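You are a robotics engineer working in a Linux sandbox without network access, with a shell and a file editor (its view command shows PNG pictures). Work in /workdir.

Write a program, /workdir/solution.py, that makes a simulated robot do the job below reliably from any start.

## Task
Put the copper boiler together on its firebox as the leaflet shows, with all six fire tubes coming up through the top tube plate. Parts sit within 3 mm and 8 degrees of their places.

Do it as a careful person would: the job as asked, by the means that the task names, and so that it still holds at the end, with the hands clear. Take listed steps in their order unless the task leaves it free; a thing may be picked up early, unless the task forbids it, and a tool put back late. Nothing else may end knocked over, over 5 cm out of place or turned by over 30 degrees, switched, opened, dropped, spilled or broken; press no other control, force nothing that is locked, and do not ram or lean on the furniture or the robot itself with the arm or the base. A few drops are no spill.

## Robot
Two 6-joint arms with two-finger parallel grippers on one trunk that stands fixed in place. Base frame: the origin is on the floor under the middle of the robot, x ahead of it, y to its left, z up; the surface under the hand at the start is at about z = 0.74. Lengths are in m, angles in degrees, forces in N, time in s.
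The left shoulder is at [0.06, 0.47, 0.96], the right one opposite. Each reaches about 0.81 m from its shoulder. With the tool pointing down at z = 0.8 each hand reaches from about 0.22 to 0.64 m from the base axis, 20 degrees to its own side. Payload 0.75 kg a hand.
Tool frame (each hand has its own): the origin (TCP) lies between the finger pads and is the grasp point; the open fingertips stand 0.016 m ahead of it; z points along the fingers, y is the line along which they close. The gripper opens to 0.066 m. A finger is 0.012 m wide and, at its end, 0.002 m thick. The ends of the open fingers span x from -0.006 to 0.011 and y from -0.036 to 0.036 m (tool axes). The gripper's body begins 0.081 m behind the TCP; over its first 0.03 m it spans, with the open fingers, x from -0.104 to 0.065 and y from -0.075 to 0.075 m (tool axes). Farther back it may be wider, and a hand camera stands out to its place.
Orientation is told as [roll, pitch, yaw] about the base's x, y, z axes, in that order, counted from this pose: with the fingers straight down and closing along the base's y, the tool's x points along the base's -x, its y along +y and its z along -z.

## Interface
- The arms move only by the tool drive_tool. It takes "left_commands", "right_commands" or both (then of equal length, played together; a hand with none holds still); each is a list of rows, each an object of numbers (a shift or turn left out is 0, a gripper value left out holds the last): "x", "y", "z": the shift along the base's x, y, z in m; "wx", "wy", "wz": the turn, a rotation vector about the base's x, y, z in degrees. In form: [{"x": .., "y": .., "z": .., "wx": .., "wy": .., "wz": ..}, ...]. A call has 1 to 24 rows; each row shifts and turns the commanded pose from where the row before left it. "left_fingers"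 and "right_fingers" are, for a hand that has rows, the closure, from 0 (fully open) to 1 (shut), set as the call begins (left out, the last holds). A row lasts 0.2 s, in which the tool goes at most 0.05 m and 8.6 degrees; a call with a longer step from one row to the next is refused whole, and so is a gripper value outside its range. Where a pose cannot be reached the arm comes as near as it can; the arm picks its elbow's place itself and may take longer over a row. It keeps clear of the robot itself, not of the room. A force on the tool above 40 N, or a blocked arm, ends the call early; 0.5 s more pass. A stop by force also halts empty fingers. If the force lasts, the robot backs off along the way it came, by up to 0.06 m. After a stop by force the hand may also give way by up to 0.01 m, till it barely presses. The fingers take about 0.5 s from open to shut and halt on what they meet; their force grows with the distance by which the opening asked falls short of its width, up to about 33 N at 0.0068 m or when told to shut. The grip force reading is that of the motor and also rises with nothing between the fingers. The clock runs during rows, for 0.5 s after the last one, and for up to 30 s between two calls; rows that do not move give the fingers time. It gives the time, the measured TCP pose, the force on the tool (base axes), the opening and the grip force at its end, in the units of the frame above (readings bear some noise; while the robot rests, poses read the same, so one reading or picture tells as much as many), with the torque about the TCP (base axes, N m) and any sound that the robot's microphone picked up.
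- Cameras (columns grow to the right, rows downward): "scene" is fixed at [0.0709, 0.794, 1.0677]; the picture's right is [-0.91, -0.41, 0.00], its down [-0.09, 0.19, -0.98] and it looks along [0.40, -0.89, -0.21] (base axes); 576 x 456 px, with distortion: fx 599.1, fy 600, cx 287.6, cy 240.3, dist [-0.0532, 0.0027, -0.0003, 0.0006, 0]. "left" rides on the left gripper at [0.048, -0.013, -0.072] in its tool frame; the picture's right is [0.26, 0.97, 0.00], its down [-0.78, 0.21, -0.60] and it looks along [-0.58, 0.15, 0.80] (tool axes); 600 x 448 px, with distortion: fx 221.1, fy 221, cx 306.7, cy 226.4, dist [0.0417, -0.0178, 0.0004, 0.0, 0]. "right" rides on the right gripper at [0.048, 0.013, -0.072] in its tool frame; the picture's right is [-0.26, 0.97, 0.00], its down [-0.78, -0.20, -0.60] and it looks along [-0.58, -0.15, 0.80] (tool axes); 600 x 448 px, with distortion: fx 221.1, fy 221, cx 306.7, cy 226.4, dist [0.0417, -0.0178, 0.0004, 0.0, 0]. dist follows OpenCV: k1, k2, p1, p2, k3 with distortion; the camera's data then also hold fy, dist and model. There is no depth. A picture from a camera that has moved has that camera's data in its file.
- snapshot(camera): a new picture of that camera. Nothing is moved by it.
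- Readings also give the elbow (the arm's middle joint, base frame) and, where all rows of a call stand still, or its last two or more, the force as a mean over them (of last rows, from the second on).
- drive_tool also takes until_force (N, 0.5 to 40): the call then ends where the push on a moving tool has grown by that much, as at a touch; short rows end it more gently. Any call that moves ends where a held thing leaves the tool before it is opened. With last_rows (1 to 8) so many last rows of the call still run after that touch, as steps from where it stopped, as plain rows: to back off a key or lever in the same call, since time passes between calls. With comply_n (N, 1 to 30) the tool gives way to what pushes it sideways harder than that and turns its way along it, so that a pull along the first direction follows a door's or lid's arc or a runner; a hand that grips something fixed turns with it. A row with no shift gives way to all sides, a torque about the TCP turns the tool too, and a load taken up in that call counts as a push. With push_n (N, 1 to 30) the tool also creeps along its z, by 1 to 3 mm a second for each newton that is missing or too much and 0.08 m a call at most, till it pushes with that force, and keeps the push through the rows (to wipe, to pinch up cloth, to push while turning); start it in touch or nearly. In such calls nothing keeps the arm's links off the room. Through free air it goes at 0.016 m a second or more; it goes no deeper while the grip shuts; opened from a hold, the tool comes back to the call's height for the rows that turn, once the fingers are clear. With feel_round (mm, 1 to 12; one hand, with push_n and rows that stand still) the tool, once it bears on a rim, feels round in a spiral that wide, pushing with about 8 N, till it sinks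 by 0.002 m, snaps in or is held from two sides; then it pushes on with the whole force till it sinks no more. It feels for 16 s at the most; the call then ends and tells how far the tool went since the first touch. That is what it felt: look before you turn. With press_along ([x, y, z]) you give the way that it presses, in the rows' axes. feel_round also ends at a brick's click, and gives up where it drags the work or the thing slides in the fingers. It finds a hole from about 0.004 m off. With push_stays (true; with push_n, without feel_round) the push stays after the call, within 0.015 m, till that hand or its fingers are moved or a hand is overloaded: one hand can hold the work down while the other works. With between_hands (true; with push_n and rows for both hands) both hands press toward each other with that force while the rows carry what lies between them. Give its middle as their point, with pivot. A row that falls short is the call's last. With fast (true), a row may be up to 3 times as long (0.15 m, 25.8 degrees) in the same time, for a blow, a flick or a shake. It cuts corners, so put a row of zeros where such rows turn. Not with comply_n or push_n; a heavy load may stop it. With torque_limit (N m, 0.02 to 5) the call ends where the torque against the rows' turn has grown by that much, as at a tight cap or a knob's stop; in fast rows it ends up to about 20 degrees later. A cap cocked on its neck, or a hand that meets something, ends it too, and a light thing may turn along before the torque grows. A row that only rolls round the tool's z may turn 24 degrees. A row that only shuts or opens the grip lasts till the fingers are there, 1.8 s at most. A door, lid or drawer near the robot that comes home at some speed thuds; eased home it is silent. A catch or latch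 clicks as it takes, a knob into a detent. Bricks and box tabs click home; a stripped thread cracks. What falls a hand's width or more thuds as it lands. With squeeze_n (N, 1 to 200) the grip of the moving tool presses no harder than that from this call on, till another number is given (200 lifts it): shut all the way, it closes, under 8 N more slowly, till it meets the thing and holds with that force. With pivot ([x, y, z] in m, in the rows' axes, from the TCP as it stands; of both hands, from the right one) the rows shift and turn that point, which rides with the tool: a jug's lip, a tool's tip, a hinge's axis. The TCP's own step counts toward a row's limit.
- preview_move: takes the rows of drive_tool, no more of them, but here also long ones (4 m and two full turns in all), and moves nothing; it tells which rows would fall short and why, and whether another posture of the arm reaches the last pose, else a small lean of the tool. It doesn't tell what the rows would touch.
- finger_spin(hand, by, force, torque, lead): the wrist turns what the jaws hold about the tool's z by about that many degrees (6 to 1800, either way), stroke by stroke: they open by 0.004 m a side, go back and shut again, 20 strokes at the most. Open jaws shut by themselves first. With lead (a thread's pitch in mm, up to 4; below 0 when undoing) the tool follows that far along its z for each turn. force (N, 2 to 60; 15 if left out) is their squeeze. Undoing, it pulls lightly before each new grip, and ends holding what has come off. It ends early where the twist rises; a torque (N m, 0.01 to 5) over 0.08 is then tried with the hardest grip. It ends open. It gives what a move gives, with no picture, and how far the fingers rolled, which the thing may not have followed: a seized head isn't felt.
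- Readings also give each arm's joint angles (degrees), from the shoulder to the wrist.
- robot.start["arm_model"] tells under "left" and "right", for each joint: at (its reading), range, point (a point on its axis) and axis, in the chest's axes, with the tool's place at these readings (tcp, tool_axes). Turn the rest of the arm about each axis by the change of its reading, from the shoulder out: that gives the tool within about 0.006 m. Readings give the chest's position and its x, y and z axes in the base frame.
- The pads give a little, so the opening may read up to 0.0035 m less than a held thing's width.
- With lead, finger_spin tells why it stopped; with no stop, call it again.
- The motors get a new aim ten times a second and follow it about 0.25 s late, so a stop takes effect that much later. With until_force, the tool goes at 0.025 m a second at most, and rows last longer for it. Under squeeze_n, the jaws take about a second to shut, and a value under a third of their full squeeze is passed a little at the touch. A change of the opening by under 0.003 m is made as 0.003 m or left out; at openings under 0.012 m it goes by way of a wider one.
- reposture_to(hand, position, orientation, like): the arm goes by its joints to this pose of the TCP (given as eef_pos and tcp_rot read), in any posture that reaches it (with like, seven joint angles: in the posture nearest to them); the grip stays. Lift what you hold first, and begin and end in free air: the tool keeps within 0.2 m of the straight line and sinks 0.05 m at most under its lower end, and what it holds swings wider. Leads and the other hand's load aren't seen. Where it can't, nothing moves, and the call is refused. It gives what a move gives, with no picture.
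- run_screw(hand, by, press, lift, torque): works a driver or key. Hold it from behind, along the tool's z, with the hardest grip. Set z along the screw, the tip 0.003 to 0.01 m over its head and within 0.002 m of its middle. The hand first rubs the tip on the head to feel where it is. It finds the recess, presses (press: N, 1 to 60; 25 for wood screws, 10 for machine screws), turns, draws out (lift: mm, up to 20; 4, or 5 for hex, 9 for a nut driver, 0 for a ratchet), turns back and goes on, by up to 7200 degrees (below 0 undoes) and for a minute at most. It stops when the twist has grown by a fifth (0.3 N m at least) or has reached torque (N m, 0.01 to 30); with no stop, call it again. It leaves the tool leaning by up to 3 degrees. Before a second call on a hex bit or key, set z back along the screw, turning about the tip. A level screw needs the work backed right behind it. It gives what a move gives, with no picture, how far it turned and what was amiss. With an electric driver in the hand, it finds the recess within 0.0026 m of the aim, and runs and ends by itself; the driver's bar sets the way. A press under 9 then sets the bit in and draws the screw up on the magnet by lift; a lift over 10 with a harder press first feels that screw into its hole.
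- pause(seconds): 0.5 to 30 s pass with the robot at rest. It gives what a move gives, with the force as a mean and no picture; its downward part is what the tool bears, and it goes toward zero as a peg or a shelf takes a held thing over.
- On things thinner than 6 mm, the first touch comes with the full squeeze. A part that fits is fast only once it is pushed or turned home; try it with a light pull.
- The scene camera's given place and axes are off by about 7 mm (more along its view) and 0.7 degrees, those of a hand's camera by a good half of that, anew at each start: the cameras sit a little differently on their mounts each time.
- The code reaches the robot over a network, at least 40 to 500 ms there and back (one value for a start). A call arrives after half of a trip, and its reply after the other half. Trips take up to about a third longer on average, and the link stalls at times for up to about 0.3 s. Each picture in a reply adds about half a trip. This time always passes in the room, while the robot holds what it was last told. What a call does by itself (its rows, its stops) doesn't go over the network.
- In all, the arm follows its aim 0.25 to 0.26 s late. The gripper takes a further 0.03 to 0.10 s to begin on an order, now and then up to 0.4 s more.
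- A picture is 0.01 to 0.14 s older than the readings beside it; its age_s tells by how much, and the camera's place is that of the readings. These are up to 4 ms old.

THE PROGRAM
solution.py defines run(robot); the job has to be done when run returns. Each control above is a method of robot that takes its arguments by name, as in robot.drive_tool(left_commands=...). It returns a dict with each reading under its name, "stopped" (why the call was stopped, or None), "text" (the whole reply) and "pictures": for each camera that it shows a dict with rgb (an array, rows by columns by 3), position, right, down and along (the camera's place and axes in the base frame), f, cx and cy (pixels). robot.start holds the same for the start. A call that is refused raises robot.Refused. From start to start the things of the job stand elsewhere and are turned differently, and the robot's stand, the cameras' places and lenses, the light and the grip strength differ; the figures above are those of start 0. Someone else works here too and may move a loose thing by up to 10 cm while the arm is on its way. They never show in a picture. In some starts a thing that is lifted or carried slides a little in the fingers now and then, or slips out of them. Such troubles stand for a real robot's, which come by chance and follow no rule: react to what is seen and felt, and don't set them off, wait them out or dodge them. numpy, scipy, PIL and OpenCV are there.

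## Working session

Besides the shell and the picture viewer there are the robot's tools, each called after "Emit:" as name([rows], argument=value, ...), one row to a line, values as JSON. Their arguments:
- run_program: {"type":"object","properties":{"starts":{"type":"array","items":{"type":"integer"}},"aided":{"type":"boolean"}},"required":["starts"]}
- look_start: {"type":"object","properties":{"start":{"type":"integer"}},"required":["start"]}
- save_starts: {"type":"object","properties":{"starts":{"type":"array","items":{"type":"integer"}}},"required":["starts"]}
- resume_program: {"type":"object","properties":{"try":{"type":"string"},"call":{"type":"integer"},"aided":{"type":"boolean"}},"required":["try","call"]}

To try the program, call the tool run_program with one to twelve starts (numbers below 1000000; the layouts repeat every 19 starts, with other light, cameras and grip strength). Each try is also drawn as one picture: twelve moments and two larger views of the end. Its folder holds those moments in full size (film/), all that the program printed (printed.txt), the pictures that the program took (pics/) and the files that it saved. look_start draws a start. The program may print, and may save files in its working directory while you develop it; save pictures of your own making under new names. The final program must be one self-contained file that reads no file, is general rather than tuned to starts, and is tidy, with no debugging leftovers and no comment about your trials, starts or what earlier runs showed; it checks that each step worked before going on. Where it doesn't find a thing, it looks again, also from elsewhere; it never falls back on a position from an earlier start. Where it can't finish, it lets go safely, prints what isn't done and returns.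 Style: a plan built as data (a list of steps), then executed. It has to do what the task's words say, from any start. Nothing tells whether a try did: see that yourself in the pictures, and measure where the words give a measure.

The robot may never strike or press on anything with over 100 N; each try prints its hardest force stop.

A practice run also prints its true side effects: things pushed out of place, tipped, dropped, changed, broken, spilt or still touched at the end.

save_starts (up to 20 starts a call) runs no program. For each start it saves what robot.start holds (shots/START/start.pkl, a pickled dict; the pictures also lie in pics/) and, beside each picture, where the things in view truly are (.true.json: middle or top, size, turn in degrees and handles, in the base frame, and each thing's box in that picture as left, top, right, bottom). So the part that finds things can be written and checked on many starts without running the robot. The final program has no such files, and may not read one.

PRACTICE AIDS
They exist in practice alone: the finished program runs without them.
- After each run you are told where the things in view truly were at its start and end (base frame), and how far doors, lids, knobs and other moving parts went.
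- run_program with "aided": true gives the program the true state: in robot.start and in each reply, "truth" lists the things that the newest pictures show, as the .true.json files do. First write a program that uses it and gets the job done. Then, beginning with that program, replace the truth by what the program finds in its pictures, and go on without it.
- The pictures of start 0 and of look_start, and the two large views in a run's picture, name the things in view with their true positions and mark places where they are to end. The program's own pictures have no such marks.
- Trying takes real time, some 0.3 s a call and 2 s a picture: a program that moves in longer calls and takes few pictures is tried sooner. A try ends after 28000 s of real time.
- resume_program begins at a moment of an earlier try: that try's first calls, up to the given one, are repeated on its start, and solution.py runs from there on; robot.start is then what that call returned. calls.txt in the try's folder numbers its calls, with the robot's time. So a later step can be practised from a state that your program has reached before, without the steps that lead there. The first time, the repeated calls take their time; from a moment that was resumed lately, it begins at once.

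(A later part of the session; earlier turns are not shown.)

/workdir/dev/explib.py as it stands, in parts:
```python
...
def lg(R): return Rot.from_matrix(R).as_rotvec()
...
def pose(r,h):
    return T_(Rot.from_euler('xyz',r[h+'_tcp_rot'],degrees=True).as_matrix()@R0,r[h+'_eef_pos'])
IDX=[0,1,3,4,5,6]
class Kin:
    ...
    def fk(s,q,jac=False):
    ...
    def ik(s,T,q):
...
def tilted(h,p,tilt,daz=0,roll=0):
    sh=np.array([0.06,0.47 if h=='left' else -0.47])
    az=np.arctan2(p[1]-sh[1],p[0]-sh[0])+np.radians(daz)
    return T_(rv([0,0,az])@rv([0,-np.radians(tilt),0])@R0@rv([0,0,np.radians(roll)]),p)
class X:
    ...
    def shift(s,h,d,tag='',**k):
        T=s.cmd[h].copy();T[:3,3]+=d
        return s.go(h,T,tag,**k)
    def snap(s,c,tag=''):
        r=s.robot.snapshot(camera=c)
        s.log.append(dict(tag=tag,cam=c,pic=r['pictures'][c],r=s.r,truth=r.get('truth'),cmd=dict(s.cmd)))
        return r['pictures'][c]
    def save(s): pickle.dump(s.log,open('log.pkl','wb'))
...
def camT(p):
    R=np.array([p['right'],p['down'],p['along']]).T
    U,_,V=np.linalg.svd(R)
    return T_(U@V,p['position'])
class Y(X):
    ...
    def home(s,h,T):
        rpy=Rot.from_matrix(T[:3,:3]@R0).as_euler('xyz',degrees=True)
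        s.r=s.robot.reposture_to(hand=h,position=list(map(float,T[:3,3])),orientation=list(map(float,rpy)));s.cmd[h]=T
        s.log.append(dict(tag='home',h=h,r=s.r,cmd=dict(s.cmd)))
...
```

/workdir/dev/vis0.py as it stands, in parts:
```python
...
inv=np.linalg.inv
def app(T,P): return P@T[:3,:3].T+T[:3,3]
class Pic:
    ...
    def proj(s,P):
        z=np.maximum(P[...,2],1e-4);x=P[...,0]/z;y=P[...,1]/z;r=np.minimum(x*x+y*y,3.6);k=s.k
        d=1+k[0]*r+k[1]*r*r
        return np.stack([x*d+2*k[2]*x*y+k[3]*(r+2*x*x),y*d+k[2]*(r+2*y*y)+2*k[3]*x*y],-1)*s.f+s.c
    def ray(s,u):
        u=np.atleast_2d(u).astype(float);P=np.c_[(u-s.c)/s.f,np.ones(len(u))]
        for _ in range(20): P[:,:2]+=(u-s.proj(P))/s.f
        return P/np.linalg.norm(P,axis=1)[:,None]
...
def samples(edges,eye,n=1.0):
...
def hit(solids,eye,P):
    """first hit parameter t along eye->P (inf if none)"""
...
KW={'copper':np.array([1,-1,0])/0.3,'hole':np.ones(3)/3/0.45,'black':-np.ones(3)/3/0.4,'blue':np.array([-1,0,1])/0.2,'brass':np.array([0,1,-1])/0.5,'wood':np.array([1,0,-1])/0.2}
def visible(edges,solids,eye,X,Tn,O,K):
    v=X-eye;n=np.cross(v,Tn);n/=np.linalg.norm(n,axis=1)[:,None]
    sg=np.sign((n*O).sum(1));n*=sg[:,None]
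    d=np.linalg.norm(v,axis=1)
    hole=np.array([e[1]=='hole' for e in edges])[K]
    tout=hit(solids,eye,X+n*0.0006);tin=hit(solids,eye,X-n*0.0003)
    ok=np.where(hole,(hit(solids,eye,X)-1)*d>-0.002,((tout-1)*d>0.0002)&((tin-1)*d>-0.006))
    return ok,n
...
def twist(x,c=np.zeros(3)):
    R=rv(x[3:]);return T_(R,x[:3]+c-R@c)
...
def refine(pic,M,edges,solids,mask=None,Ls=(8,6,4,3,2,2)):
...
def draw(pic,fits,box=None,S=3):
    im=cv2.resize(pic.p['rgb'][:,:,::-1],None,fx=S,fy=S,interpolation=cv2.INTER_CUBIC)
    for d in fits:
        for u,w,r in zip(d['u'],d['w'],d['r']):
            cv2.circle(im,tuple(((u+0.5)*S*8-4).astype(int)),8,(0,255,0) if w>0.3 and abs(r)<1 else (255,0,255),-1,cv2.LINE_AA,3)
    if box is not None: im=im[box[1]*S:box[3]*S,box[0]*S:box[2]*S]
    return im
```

View /workdir/v/a.png

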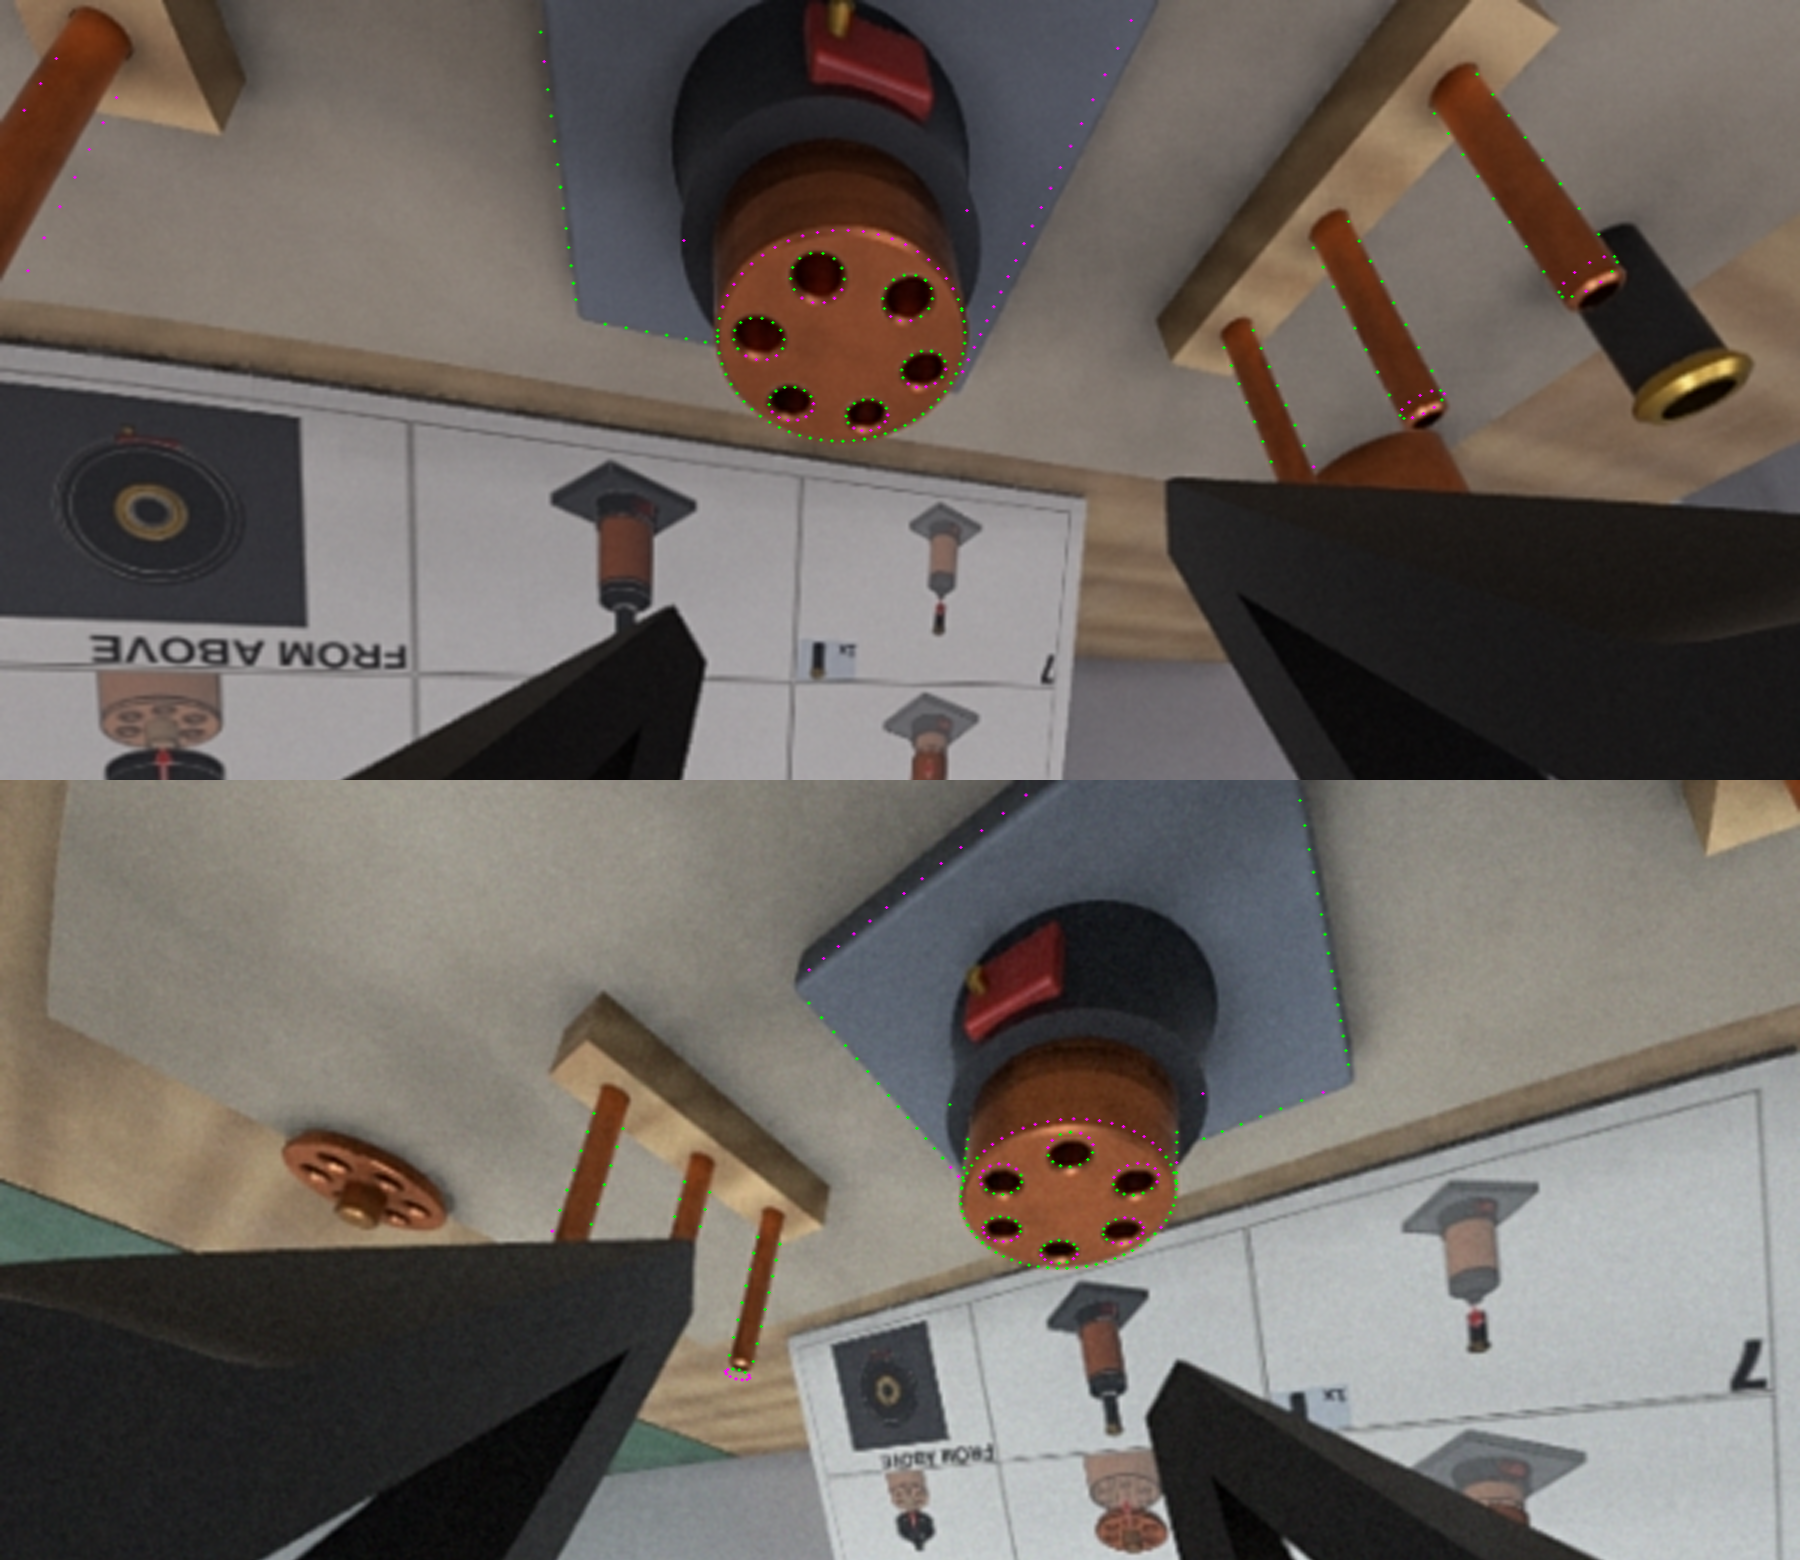

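```bash
cd /workdir/dev; python3 - <<'EOF'
s=open('vis0.py').read()
s=s.replace('''def visible(edges,solids,eye,X,Tn,O,K):''','''def first(solids,eye,P):
    t=np.array([hit([(a,b)],eye,P) for a,m,b in solids]);j=t.argmin(0);t=t.min(0)
    return t,np.where(np.isfinite(t),np.array([m for a,m,b in solids])[j],'')
def visible(edges,solids,eye,X,Tn,O,K):
    v=X-eye;n=np.cross(v,Tn);n/=np.linalg.norm(n,axis=1)[:,None]
    n*=np.sign((n*O).sum(1))[:,None]
    d=np.linalg.norm(v,axis=1);kind=np.array([e[1] for e in edges])[K]
    e=(d*0.006)[:,None]
    tout,mout=first(solids,eye,X+n*e);tin,min_=first(solids,eye,X-n*e)
    ok=np.where(kind=='hole',((tin-1)*d>-0.004)&((tout-1)*d>-0.004),(min_==kind)&(mout!=kind)&((tout-1)*d>-0.004)&((tin-1)*d>-0.012))
    return ok,n
def visible_old(edges,solids,eye,X,Tn,O,K):''')
s+='''
def box(kind,lo,hi,step=0.005):
    lo=np.array(lo,float);hi=np.array(hi,float);E=[];c=(lo+hi)/2;h=(hi-lo)/2
    for a in range(3):
        for s1 in (1,-1):
            for s2 in (1,-1):
                o=np.zeros(3);o[(a+1)%3]=s1;o[(a+2)%3]=s2;t=np.eye(3)[a]*(h[a]-0.002)
                E.append(('line',kind,(c+o*h-t,c+o*h+t,o,step[a])))
    return E
def bundle(items,model,g,free,rounds=4,Ls=(3,2,2,2),verbose=True):
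    """items: dicts with pic,M,mk ; model(g,item)->E,S"""
    g=dict(g)
    for L in Ls:
        A=np.zeros((len(free),)*2);b=np.zeros(len(free));rs=[]
        for o in items:
            E,S=model(g,o);pic=o['pic']
            o['M'],d=refine(pic,o['M'],E,S,o['mk'],(L+1,L));o['d']=d;M=o['M'];eye=inv(M)[:3,3]
            f=lambda M_,X:((pic.proj(app(M_,X))-d['m'])*d['nn']).sum(1)
            r=d['r'];Jp=np.array([(f(M@twist(e*1e-5),d['X'])-r)/1e-5 for e in np.eye(6)]).T
            X0=samples(E,eye)[0][d['idx']];Jg=[]
            for k in free:
                g2=dict(g);g2[k]+=0.01
                Jg.append((f(M,d['X']+samples(model(g2,o)[0],eye)[0][d['idx']]-X0)-r)/0.01)
            Jg=np.array(Jg).T;w=d['w']/(1+(r/(0.3*L))**2)
            Hp=Jp.T@(Jp*w[:,None])+np.diag([1e2]*3+[1]*3);B=Jp.T@(Jg*w[:,None])
            A+=Jg.T@(Jg*w[:,None])-B.T@np.linalg.solve(Hp,B);b+=Jg.T@(w*r)-B.T@np.linalg.solve(Hp,Jp.T@(w*r))
            rs.append(((d['w']>0.3)&(abs(r)<0.7)).mean())
        dx=-np.linalg.solve(A+0.5*np.eye(len(free)),b)
        for k,v in zip(free,dx): g[k]+=1.3*v
        if verbose: print('inl %.3f'%np.mean(rs),' '.join('%s=%.2f'%(k,g[k]) for k in free))
    return g
'''
open('vis0.py','w').write(s)
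EOF
cat > g1.py <<'EOF'
from vis0 import *
G0=dict(bx=55,by=60,bh=10,kr=33,kh=45,kr2=33,kh2=45,cr=27,ch=69,hr=18.7,hs=5.2,hz=69.5,tr=4.5,tz=88.5,ty=135,tx=-30,tp=34,rx=50,ry=12,rh=20,cr2=27,ox=0,oy=0)
def station(g,o=None,tubes=True):
    g={k:v/1000 for k,v in g.items()}
    bx,by,bh=g['bx'],g['by'],g['bh']
    S=[('box','blue',([-bx,-by,0],[bx,by,bh])),('rev','black',(0,0,[(g['kr'],bh),(g['kr2'],g['kh']),(g['cr'],g['kh'])])),('rev','copper',(0,0,[(g['cr'],g['kh']),(g['cr'],g['ch']),(g['cr']-0.001,0.07),(0,0.07)])),('box','door',([-0.043,-0.016,0.012],[-0.028,0.016,0.04]))]
    E=box('blue',[-bx+g['ox'],-by+g['oy'],0],[bx+g['ox'],by+g['oy'],bh],(20,20,2))
    E.append(('limb','black',(0,0,g['kr'],bh,g['kr2'],g['kh'],6)))
    E.append(('ring','black',(0,0,g['kr'],bh,(1,-1),50)))
    E.append(('ring','black',(0,0,g['kr2'],g['kh'],(1,1),50)))
    E.append(('limb','copper',(0,0,g['cr'],g['kh']+0.005,g['cr'],g['ch'],6)))
    E.append(('ring','copper',(0,0,g['cr'],g['ch'],(1,1),60)))
    E.append(('ring','copper',(0,0,g['cr2'],g['kh2'],(1,-1),40)))
    for i in range(6):
        a=np.radians(30+60*i);E.append(('ring','hole',(g['hr']*np.cos(a),g['hr']*np.sin(a),g['hs'],g['hz'],(-1,0),14)))
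    for sy in (1,-1):
        lo,hi=[g['tx']-g['rx'],sy*g['ty']-g['ry'],0],[g['tx']+g['rx'],sy*g['ty']+g['ry'],g['rh']]
        E+=box('wood',lo,hi,(16,4,3));S.append(('box','wood',(lo,hi)))
        for i in (-1,0,1):
          if tubes:
            x,y=g['tx']+i*g['tp'],sy*g['ty']
            E.append(('limb','copper',(x,y,g['tr'],0.024,g['tr'],g['tz']-0.003,8)))
            E.append(('ring','copper',(x,y,g['tr'],g['tz'],(1,1),12)))
            S.append(('rev','copper',(x,y,[(g['tr'],0.02),(g['tr'],g['tz']),(0,g['tz'])])))
    return E,S
def openmask(h):
    m=np.zeros((448,600),np.uint8)
    P=[[(0,300),(222,196),(240,220),(190,448),(0,448)],[(383,155),(600,165),(600,448),(515,448),(383,188)]]
    for p in P:
        p=np.array(p)
        if h=='left': p[:,0]=613-p[:,0];p[:,0][p[:,0]==13]=0
        cv2.fillPoly(m,[p],1)
    return cv2.dilate(m,np.ones((25,25),np.uint8))
if __name__=='__main__':
    import pickle,sys
    out=pickle.load(open('fits0.pkl','rb'))
    for o in out: o['pic']=Pic(o['e']['pic']);o['mk']=openmask(o['e']['cam'])
    g=dict(G0)
    for o in out: o['M'],_=refine(o['pic'],o['M'],*station(g),o['mk'])
    free=[k for k in g if k not in('ty','tp','hz')]
    g=bundle(out,station,g,free,Ls=(6,5,4,3,3,2,2,2))
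    print({k:round(float(v),2) for k,v in g.items()})
    pickle.dump((g,[{k:v for k,v in o.items() if k not in('pic',)} for o in out]),open('fits1.pkl','wb'))
    cv2.imwrite('../v/a.png',np.vstack([draw(out[i]['pic'],[out[i]['d']],(0,0,600,230)) for i in (1,30)]))
EOF
time python3 g1.py
```

```text
inl 0.585 bx=55.01 by=59.72 bh=13.83 kr=35.80 kh=43.65 kr2=34.07 kh2=43.79 cr=26.96 ch=69.32 hr=18.44 hs=4.83 tr=4.29 tz=87.57 tx=-29.84 rx=50.02 ry=13.23 rh=19.87 cr2=27.04 ox=-0.03 oy=0.07
inl 0.827 bx=54.86 by=59.61 bh=13.64 kr=35.52 kh=43.56 kr2=33.96 kh2=44.11 cr=26.93 ch=69.53 hr=18.49 hs=4.81 tr=4.35 tz=87.65 tx=-29.89 rx=50.00 ry=12.93 rh=20.06 cr2=27.03 ox=-0.08 oy=0.02
inl 0.840 bx=54.84 by=59.59 bh=13.78 kr=35.60 kh=43.67 kr2=33.95 kh2=44.05 cr=26.94 ch=69.52 hr=18.50 hs=4.79 tr=4.32 tz=87.74 tx=-29.89 rx=50.01 ry=12.99 rh=20.05 cr2=27.03 ox=-0.07 oy=0.01
inl 0.845 bx=54.81 by=59.58 bh=13.80 kr=35.61 kh=43.89 kr2=33.90 kh2=44.04 cr=26.96 ch=69.50 hr=18.51 hs=4.77 tr=4.32 tz=87.78 tx=-29.87 rx=50.01 ry=12.98 rh=20.05 cr2=27.02 ox=-0.04 oy=0.01
inl 0.850 bx=54.81 by=59.57 bh=13.81 kr=35.60 kh=44.06 kr2=33.87 kh2=44.05 cr=26.97 ch=69.50 hr=18.51 hs=4.77 tr=4.32 tz=87.80 tx=-29.87 rx=50.01 ry=12.98 rh=20.06 cr2=27.02 ox=-0.03 oy=0.01
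inl 0.851 bx=54.78 by=59.56 bh=13.81 kr=35.60 kh=44.22 kr2=33.83 kh2=44.02 cr=26.99 ch=69.47 hr=18.52 hs=4.74 tr=4.30 tz=87.82 tx=-29.85 rx=50.00 ry=12.99 rh=20.04 cr2=27.00 ox=-0.00 oy=0.01
inl 0.856 bx=54.76 by=59.55 bh=13.83 kr=35.60 kh=44.27 kr2=33.81 kh2=44.01 cr=27.02 ch=69.44 hr=18.52 hs=4.72 tr=4.30 tz=87.81 tx=-29.82 rx=50.00 ry=12.99 rh=20.03 cr2=26.99 ox=0.01 oy=0.01
inl 0.859 bx=54.75 by=59.54 bh=13.84 kr=35.60 kh=44.27 kr2=33.81 kh2=44.02 cr=27.04 ch=69.42 hr=18.52 hs=4.72 tr=4.30 tz=87.82 tx=-29.82 rx=50.00 ry=12.99 rh=20.04 cr2=26.98 ox=0.02 oy=0.02
{'bx': 54.75, 'by': 59.54, 'bh': 13.84, 'kr': 35.6, 'kh': 44.27, 'kr2': 33.81, 'kh2': 44.02, 'cr': 27.04, 'ch': 69.42, 'hr': 18.52, 'hs': 4.72, 'hz': 69.5, 'tr': 4.3, 'tz': 87.82, 'ty': 135.0, 'tx': -29.82, 'tp': 34.0, 'rx': 50.0, 'ry': 12.99, 'rh': 20.04, 'cr2': 26.98, 'ox': 0.02, 'oy': 0.02}
real	0m43.023s
user	0m42.753s
sys	0m0.442s
```

View /workdir/v/a.png

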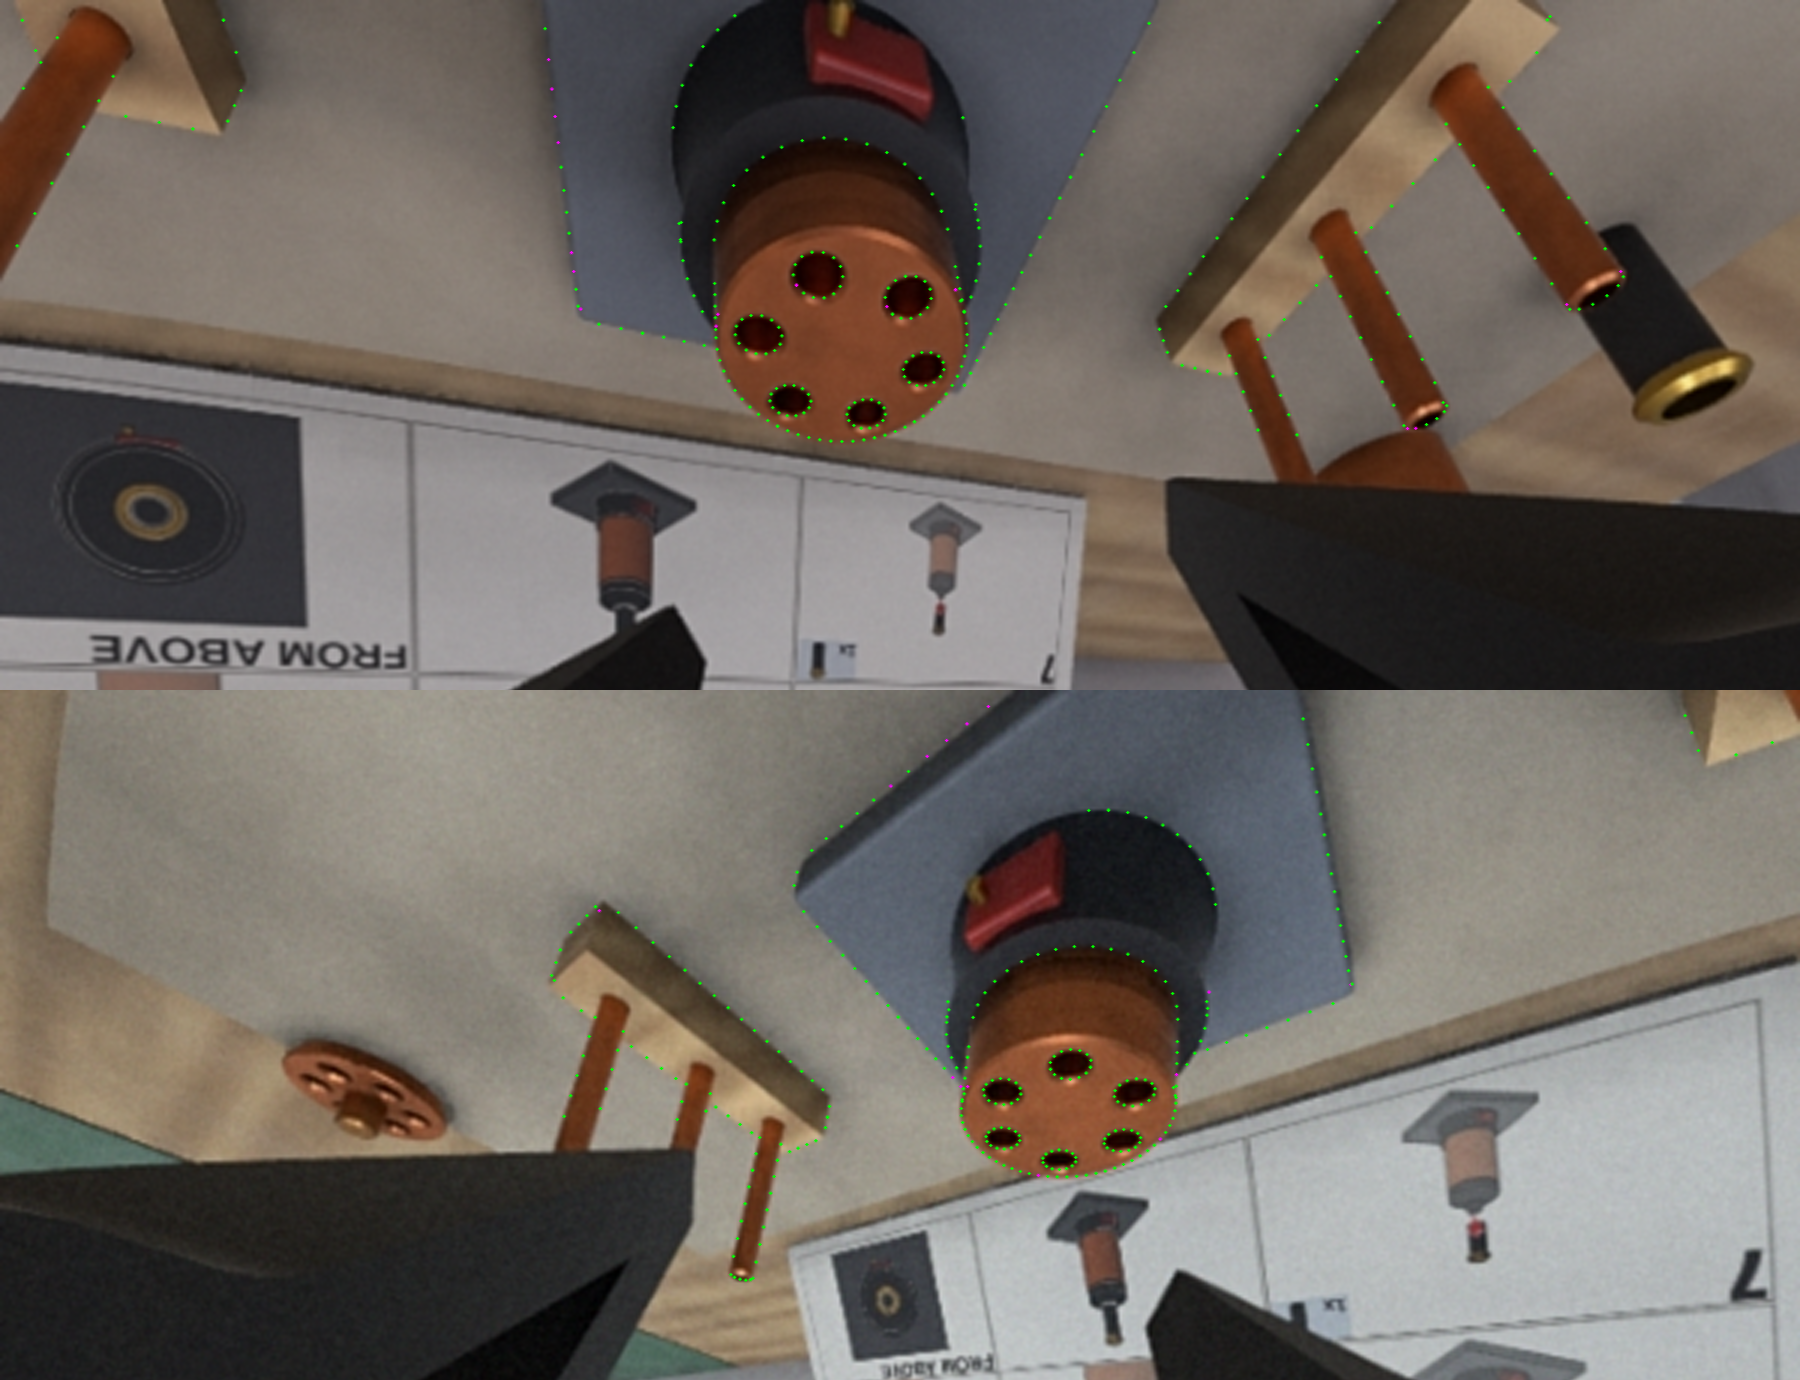

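```bash
cd /workdir/dev; cat > a3.py <<'EOF'
from vis0 import *
from explib import *
import pickle
from scipy.optimize import least_squares
np.set_printoptions(precision=2,suppress=True,linewidth=220,sign=' ',floatmode='fixed')
g,out=pickle.load(open('fits1.pkl','rb'))
for run in sorted({o['run'] for o in out}):
    st=pickle.load(open(run+'/log.pkl','rb'))[0]['r']
    for h in ('right','left'):
        k=Kin(st,h);mnt=inv(pose(st,h))@camT(st['pictures'][h])
        O=[o for o in out if o['run']==run and o['e']['cam']==h]
        D=[]
        for o in O:
            Cr=camT(o['e']['pic']);Ct=o['F']@inv(o['M']);Tr=Cr@inv(mnt);Tt=Ct@inv(mnt)
            q,_=k.ik(Tr,np.radians(np.array(o['e']['r'][h+'_joint angles'])[IDX]));qt,_=k.ik(Tt,q)
            D.append((q,Tr,Tt))
            if run.endswith('4') and h=='right': print(o['e']['tag'][:2],np.degrees(q),'dp',(Tt[:3,3]-Tr[:3,3])*1000,'dr(tool)',np.degrees(lg(Tr[:3,:3].T@Tt[:3,:3])),'dq',np.degrees(qt-q))
        def grav(q):
            T,J=k.fk(q,True);return -J[2]
        def res(x):
            r=[]
            for q,Tr,Tt in D:
                dq=x[:6]+x[12:18]*grav(q)
                P=Tr@inv(k.fk(q))@k.fk(q+dq) if False else k.fk(q+dq)@inv(k.fk(q))@Tr
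                P=P@twist(x[6:12])
                r.append(np.r_[(P[:3,3]-Tt[:3,3])*1000,np.degrees(lg(P[:3,:3]@Tt[:3,:3].T))*2])
            return np.r_[np.ravel(r),x[:6]/0.05,x[6:9]/0.003,x[9:12]/0.005,x[12:]/0.1]
        s=least_squares(res,np.zeros(18));r=s.fun[:-18].reshape(-1,6)
        print(run,h,'off',np.degrees(s.x[:6]),'mount',s.x[6:9]*1000,np.degrees(s.x[9:12]),'sag',np.degrees(s.x[12:]),'\n   rms',r.std(0)*[1,1,1,.5,.5,.5])
EOF
python3 a3.py
```

```text
fb [ 55.70  14.68 112.39 -26.26  19.99  37.19] dp [ 2.99 10.46 -4.44] dr(tool) [-0.17 -0.64 -1.69] dq [ 0.50  1.94 -1.69 -1.77 -0.65  0.42]
fb [ 51.73  17.36 102.32 -19.62  31.93  34.30] dp [ 5.30  8.66 -4.59] dr(tool) [ 0.38 -0.88 -1.51] dq [ 0.46  1.89 -1.62 -2.10 -0.62  0.71]
fb [51.66 15.31 94.24 -5.26 50.41 14.09] dp [ 6.15  6.45 -6.71] dr(tool) [ 1.43 -0.53 -0.95] dq [ 0.59  1.93 -1.39 -2.30 -0.63  1.13]
fb [46.04 43.11 49.58 -0.93 82.18  7.26] dp [ 6.49  3.63 -9.62] dr(tool) [ 2.07 -0.41  0.34] dq [ 0.53  2.21 -2.17 -2.17 -0.14  1.17]
fi [46.00 43.03 49.25 -0.78 82.89  7.37] dp [ 6.42  3.69 -9.40] dr(tool) [ 2.17 -0.32  0.37] dq [ 0.58  2.31 -2.41 -2.26  0.10  1.22]
fi [45.11 41.92 52.09 -0.64 80.85  6.42] dp [ 6.49  3.78 -9.47] dr(tool) [ 2.10 -0.35  0.27] dq [ 0.57  2.23 -2.21 -2.21 -0.08  1.19]
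fi [45.08 41.40 52.17 -0.63 81.45  6.14] dp [ 6.50  4.05 -9.69] dr(tool) [ 2.23 -0.28  0.28] dq [ 0.64  2.34 -2.37 -2.33  0.03  1.26]
fb [51.98 13.23 90.39  0.78 56.97 -2.66] dp [ 5.73  6.62 -7.25] dr(tool) [ 1.68  0.14 -0.68] dq [ 0.73  2.00 -1.49 -2.30 -0.43  1.28]
fb [ 54.06  12.42 106.71 -11.68  26.76  18.05] dp [ 3.85  9.68 -5.25] dr(tool) [ 0.23 -0.55 -1.69] dq [ 0.52  2.01 -1.59 -1.70 -0.76  0.30]
fb [49.89 13.17 94.84 -6.13 53.42 17.51] dp [ 7.18  5.58 -6.78] dr(tool) [ 1.46 -0.61 -0.83] dq [ 0.48  1.93 -1.29 -2.22 -0.70  1.02]
fb [ 37.07  13.85  93.51  10.32  47.97 -23.24] dp [ 4.84  7.32 -8.52] dr(tool) [ 1.33  0.71 -1.01] dq [ 1.08  2.06 -1.52 -2.56 -0.55  1.63]
fi [ 37.42  14.09  93.85  10.27  47.47 -22.95] dp [ 4.52  7.65 -8.36] dr(tool) [ 1.34  0.69 -1.04] dq [ 1.14  2.05 -1.54 -2.62 -0.53  1.71]
fi [ 37.19  14.74  93.54  10.40  47.15 -23.16] dp [ 4.34  7.71 -8.50] dr(tool) [ 1.31  0.69 -1.05] dq [ 1.15  2.04 -1.53 -2.59 -0.54  1.69]
fi [ 37.29  14.49  93.75  10.41  47.20 -23.01] dp [ 4.34  7.45 -8.40] dr(tool) [ 1.34  0.70 -1.04] dq [ 1.14  2.01 -1.49 -2.63 -0.53  1.72]
fb [ 47.29  10.25 102.19   2.61  35.54  -4.73] dp [ 4.54  9.03 -6.28] dr(tool) [ 0.89  0.07 -1.40] dq [ 0.85  2.14 -1.77 -2.31 -0.39  1.20]
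fb [ 46.89   4.00 114.57  15.04  25.83 -22.25] dp [ 2.59  9.36 -6.17] dr(tool) [ 0.47  0.44 -1.53] dq [ 1.03  2.09 -1.63 -2.48 -0.43  1.49]
fb [ 49.37  22.19  92.15   4.75  43.33 -12.15] dp [ 3.99  7.79 -7.91] dr(tool) [ 1.19  0.35 -1.21] dq [ 0.81  2.15 -1.94 -2.24 -0.15  1.16]
fb [ 37.80   6.38 107.65  15.78  34.41 -26.87] dp [ 3.73  8.76 -7.21] dr(tool) [ 0.86  0.68 -1.36] dq [ 1.23  2.08 -1.58 -2.83 -0.52  1.94]
fi [ 37.95   5.26 108.95  15.29  34.32 -26.23] dp [ 3.70  8.67 -6.98] dr(tool) [ 0.90  0.66 -1.37] dq [ 1.26  2.05 -1.53 -2.90 -0.56  2.02]
fi [ 37.56   5.18 108.48  15.97  34.11 -27.08] dp [ 3.60  8.68 -6.88] dr(tool) [ 0.86  0.69 -1.36] dq [ 1.26  2.03 -1.54 -2.90 -0.52  2.03]
fi [ 37.51   5.56 107.79  15.91  35.26 -26.81] dp [ 3.75  8.68 -7.09] dr(tool) [ 0.92  0.70 -1.35] dq [ 1.27  2.06 -1.55 -2.91 -0.55  2.02]
fb [47.11 51.14 37.83 -0.20 90.94 12.99] dp [ 6.08  2.23 -9.66] dr(tool) [ 2.12 -0.78  0.82] dq [ 0.48  2.03 -2.00 -2.24 -0.28  1.27]
fb [42.91 21.29 85.58  0.31 58.56 -1.05] dp [ 5.59  5.34 -8.01] dr(tool) [ 2.04 -0.06 -0.65] dq [ 0.90  1.86 -1.32 -2.67 -0.60  1.64]
../runs/005_start4 right off [ 0.84  0.82 -0.67 -2.66 -0.24  1.50] mount [-4.97  0.36  6.56] [-0.19 -0.05  0.02] sag [-0.00 -0.55  1.42 -1.00 -1.51 -0.00] 
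   rms [ 0.33  0.34  0.24  0.11  0.11  0.05]
../runs/005_start4 left off [ 0.65  0.11 -0.16 -1.83 -0.36 -0.16] mount [-6.69 -1.29  4.04] [-0.26  0.17  0.00] sag [ 0.00  0.39 -0.06 -1.31 -0.72  0.00] 
   rms [ 0.26  0.22  0.19  0.06  0.09  0.10]
../runs/005_start9 right off [ 0.42 -0.86  0.07 -1.24 -1.04  1.20] mount [-1.20 -0.28  2.43] [ 0.00 -0.21  0.01] sag [ 0.00  1.37  0.61 -1.29 -2.08  0.00] 
   rms [ 0.49  0.44  0.41  0.12  0.14  0.12]
../runs/005_start9 left off [ 0.24  1.24 -1.09 -2.01  0.98  1.87] mount [ 0.72  1.11 -2.79] [-0.12  0.27 -0.02] sag [ 0.00 -0.94  2.46  1.25 -1.39 -0.00] 
   rms [ 0.32  0.45  0.43  0.10  0.12  0.10]
```

```bash
cd /workdir/dev; cat > e3.py <<'EOF'
def run(robot):
    x=Y(robot)
    for h,sg in (('left',1),('right',-1)):
        x.home(h,tilted(h,[0.42,0.3*sg,1.15],80))
        for c in (0,0.25,0.5,0.75,0.86,1.0,0):
            x.shift(h,[0,0,0],'f',still=3,**{h+'_fingers':c})
            x.snap(h,'finger')
            print(h,c,x.r[h+'_opening'],x.r[h+'_grip_force'])
    x.snap('scene','s')
    x.save()
EOF
cat explib.py e3.py > ../solution.py
```

```text
(no output)
```

Emit:
run_program(starts=[6])

```text
start 6: the program ran to its end; ended at 39 s after 31 calls; force stops 0; side effects: none; picture: runs/006_start6/film.png
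truly, at the start (base frame, m): copper fire tube middle [0.371, 0.152, 0.795], turned -90.0 degrees; copper fire tube middle [0.371, -0.118, 0.795], turned -90.0 degrees; copper fire tube middle [0.405, 0.152, 0.795], turned -90.0 degrees; copper fire tube middle [0.405, -0.118, 0.795], turned -90.0 degrees; copper fire tube middle [0.439, 0.152, 0.795], turned -90.0 degrees; copper fire tube middle [0.439, -0.118, 0.795], turned -90.0 degrees; copper boiler shell middle [0.459, 0.298, 0.794], turned 66.0 degrees; top tube plate middle [0.312, -0.256, 0.762], turned -11.0 degrees; black smoke hood middle [0.426, -0.32, 0.766], turned 39.0 degrees; brass topped funnel pipe middle [0.37, 0.331, 0.781], turned -18.0 degrees; boiler firebox middle [0.435, 0.017, 0.784], turned -90.0 degrees; boiler kit board middle [0.385, 0.017, 0.754], turned -90.0 degrees; boiler leaflet middle [0.646, 0.041, 0.873], turned -91.0 degrees
truly, at the end (base frame, m): copper fire tube middle [0.371, 0.152, 0.795], turned -90.0 degrees; copper fire tube middle [0.371, -0.118, 0.795], turned -90.0 degrees; copper fire tube middle [0.405, 0.152, 0.795], turned -90.0 degrees; copper fire tube middle [0.405, -0.118, 0.795], turned -90.0 degrees; copper fire tube middle [0.439, 0.152, 0.795], turned -90.0 degrees; copper fire tube middle [0.439, -0.118, 0.795], turned -90.0 degrees; copper boiler shell middle [0.459, 0.298, 0.794], turned 66.0 degrees; top tube plate middle [0.312, -0.256, 0.762], turned -11.0 degrees; black smoke hood middle [0.426, -0.32, 0.766], turned 39.0 degrees; brass topped funnel pipe middle [0.37, 0.331, 0.781], turned -18.0 degrees
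left 0 0.066 0.1
left 0.25 0.0499 0.0
left 0.5 0.033 0.0
left 0.75 0.0169 0.0
left 0.86 0.01 0.1
left 1.0 0.0 25.6
left 0 0.0655 0.1
right 0 0.066 0.0
right 0.25 0.0499 0.1
right 0.5 0.033 0.0
right 0.75 0.0169 0.0
right 0.86 0.01 0.1
right 1.0 0.0 25.5
right 0 0.0658 0.1
```

```bash
cd /workdir/dev; python3 - <<'EOF'
import pickle,cv2,numpy as np
L=pickle.load(open('../runs/006_start6/log.pkl','rb'))
P=[e for e in L if 'pic' in e and e['cam']=='right']
def show(e):
    a=e['pic']['rgb'][:,:,::-1];a=(255*(a/255.)**0.55).astype(np.uint8)
    a=cv2.resize(a,None,fx=1.5,fy=1.5,interpolation=cv2.INTER_CUBIC)
    for x in range(0,600,50):
        cv2.line(a,(int(x*1.5),0),(int(x*1.5),672),(0,255,255),1);cv2.putText(a,str(x),(int(x*1.5)+2,12),0,0.4,(0,0,255))
    for y in range(0,448,50):
        cv2.line(a,(0,int(y*1.5)),(900,int(y*1.5)),(0,255,255),1);cv2.putText(a,str(y),(2,int(y*1.5)+12),0,0.4,(0,0,255))
    return a
ims=[show(P[i]) for i in (0,1,2,4)]
cv2.imwrite('../v/a.png',np.vstack([np.hstack(ims[:2]),np.hstack(ims[2:])]))
EOF
```

```text
(no output)
```

View /workdir/v/a.png

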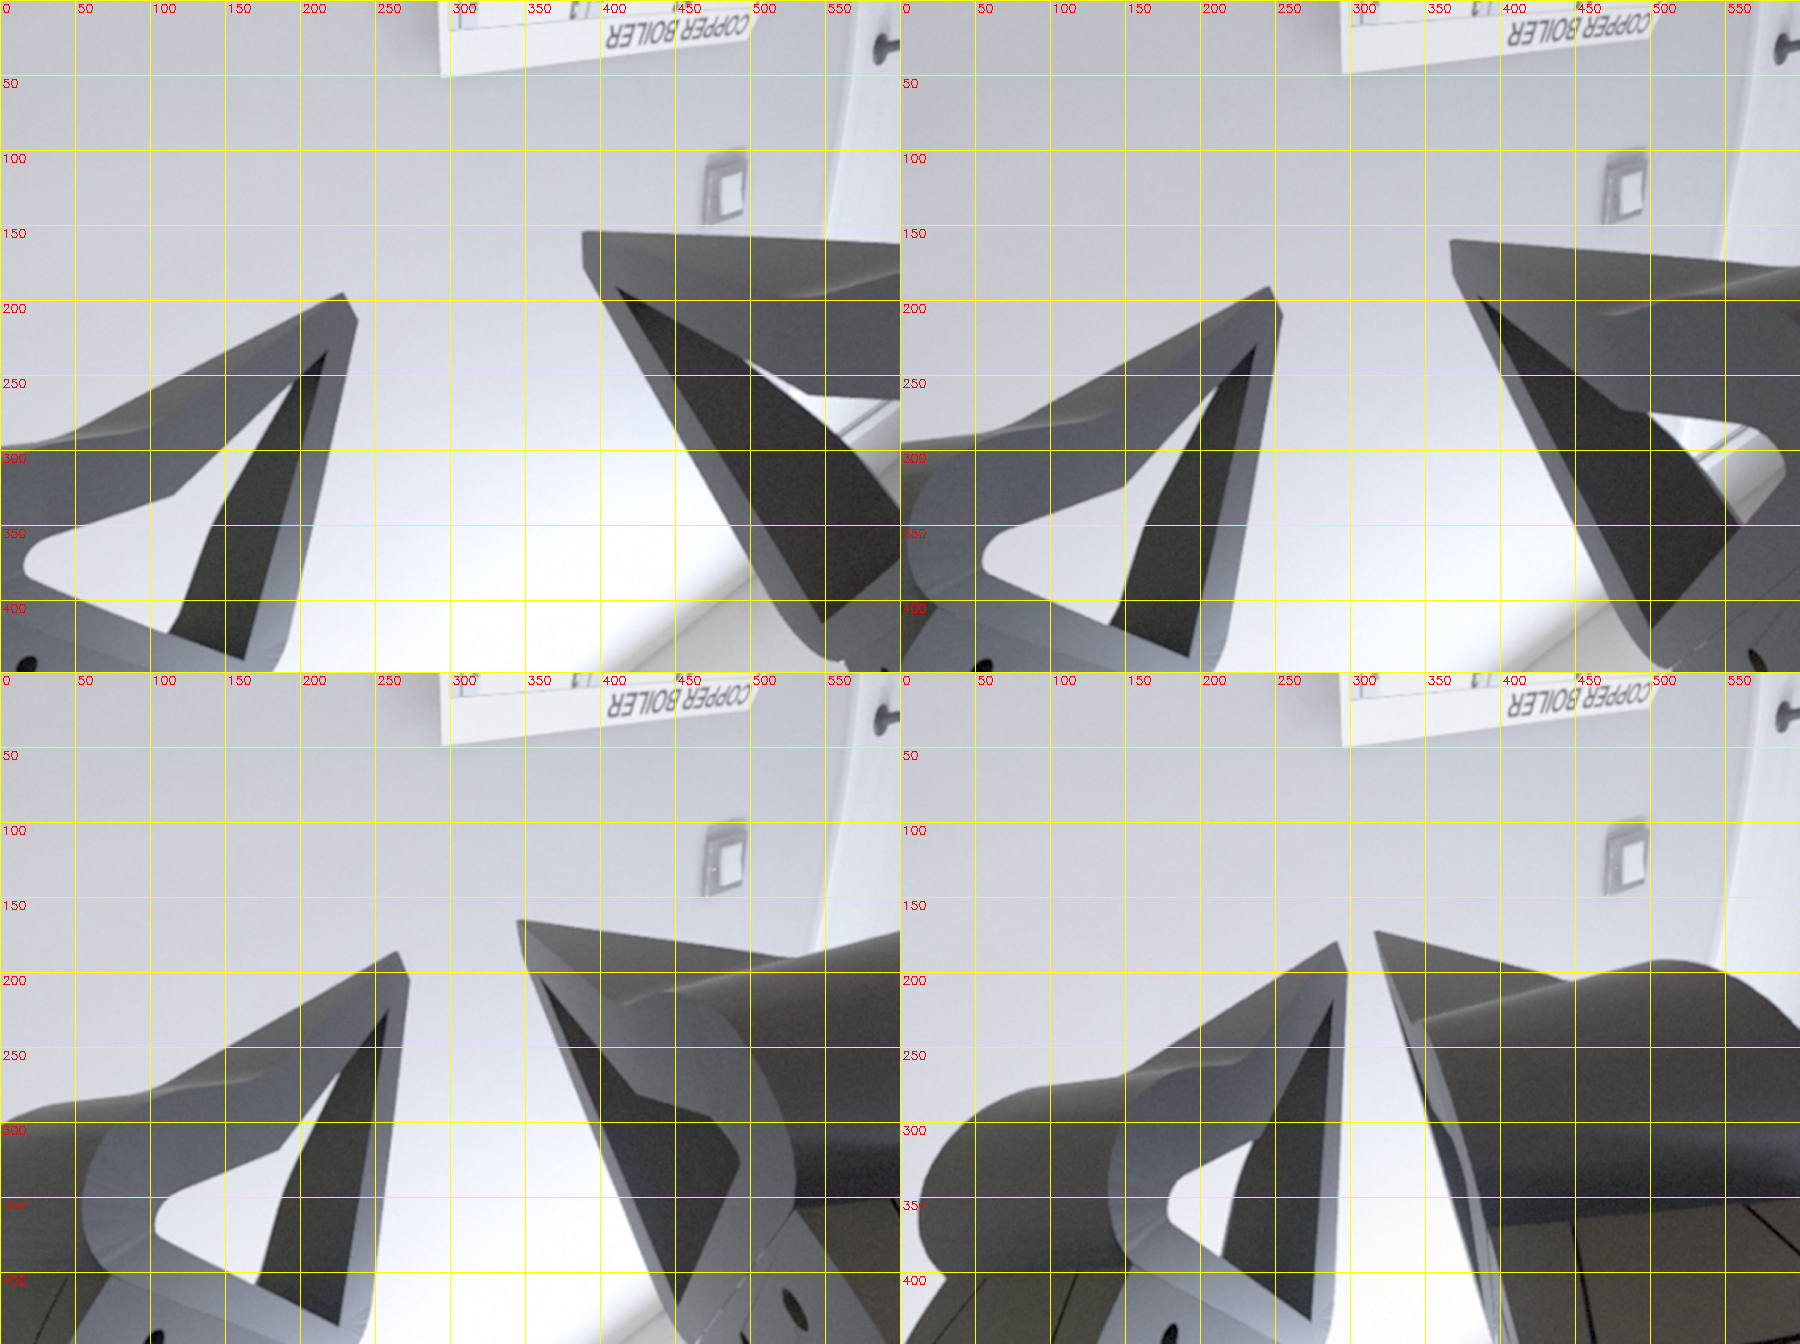

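```bash
cd /workdir/dev; cat > f1.py <<'EOF'
from vis0 import *
import pickle
np.set_printoptions(precision=2,suppress=True,linewidth=220,sign=' ',floatmode='fixed')
L=pickle.load(open('../runs/006_start6/log.pkl','rb'));st=L[0]['r']
P=[e for e in L if 'pic' in e and e['cam']=='right']
mnt=inv(pose(st,'right'))@camT(st['pictures']['right']);print(mnt[:3,3]*1000,mnt[:3,:3].T)
pic=Pic(P[0]['pic'])
def onplane(u,y):
    d=mnt[:3,:3]@pic.ray(u)[0];return (mnt[:3,3]+d*(y-mnt[1,3])/d[1])*1000
for nm,u,y in [('A',(229,195),-33),('B',(238.5,213),-33),('C',(192,428),-33),('A',(388,154),33),('B',(388.5,177),33),('C',(515,410),33),('A',(291,179.5),-5),('B',(298,200),-5),('C',(288,420),-5),('kink',(100,285),-33),('kink',(222,262),-5),('kn',(141,340),-5),('kn',(170,285),-5),('kn',(155,395),-5),('kink',(343,235),5),('tri',(217,234),-33),('tri',(162,438),-33),('tri',(115,330),-33),('tri',(15,377),-33)]:
    print(nm,onplane(u,y/1000))
def tri(obs):
    A=np.zeros((3,3));b=np.zeros(3)
    for u,y in obs:
        d=mnt[:3,:3]@pic.ray(u)[0];o=mnt[:3,3]*1000-[0,y,0];M=np.eye(3)-np.outer(d,d);A+=M;b+=M@o
    return np.linalg.solve(A,b)
print('outer kink',tri([((50,290),-33),((73,285),-25),((97,280),-16.5),((148,270),-5)]))
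print('knuckle',tri([((15,345),-5),((15,345),-5.001),((600-15,250),16)]))
for u in [(500,192),(545,200),(600,240)]: print([onplane(u,y/1000) for y in (20,25,28)])
for u in [(13,350),(40,295),(80,276)]: print([onplane(u,-y/1000) for y in (20,25,28)])
EOF
python3 f1.py
```

```text
[ 48.36  12.93 -73.27] [[-0.26  0.97  0.00]
 [-0.78 -0.21 -0.60]
 [-0.58 -0.15  0.80]]
A [ 10.90 -33.00  14.83]
B [  1.12 -33.00  14.62]
C [-14.82 -33.00 -58.18]
A [ 16.75  33.00   2.03]
B [  7.86  33.00   2.66]
C [ -2.53  33.00 -62.03]
A [ 8.78 -5.00 20.03]
B [-2.49 -5.00 20.50]
C [ -4.96  -5.00 -60.55]
kink [ 25.50 -33.00 -45.97]
kink [ 28.86  -5.00 -50.40]
kn [ 33.91  -5.00 -63.94]
kn [ 34.34  -5.00 -58.71]
kn [ 29.91  -5.00 -66.54]
kink [-1534.78     5.00  1828.56]
tri [  6.68 -33.00  -8.00]
tri [ -5.84 -33.00 -61.58]
tri [ 17.62 -33.00 -50.48]
tri [ 25.85 -33.00 -61.52]
outer kink [ 20.62 -27.29 -38.21]
knuckle [ 42.14   3.39 -68.60]
[array([ 41.56,  20.00, -64.31]), array([ 36.75,  25.00, -57.97]), array([ 33.86,  28.00, -54.17])]
[array([ 42.33,  20.00, -66.32]), array([ 38.07,  25.00, -61.40]), array([ 35.51,  28.00, -58.45])]
[array([ 42.16,  20.00, -68.30]), array([ 37.77,  25.00, -64.79]), array([ 35.14,  28.00, -62.68])]
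[array([ 34.06, -20.00, -63.14]), array([ 31.89, -25.00, -61.60]), array([ 30.58, -28.00, -60.68])]
[array([ 36.01, -20.00, -58.18]), array([ 34.14, -25.00, -55.88]), array([ 33.01, -28.00, -54.51])]
[array([ 34.55, -20.00, -54.30]), array([ 32.46, -25.00, -51.42]), array([ 31.20, -28.00, -49.69])]
```

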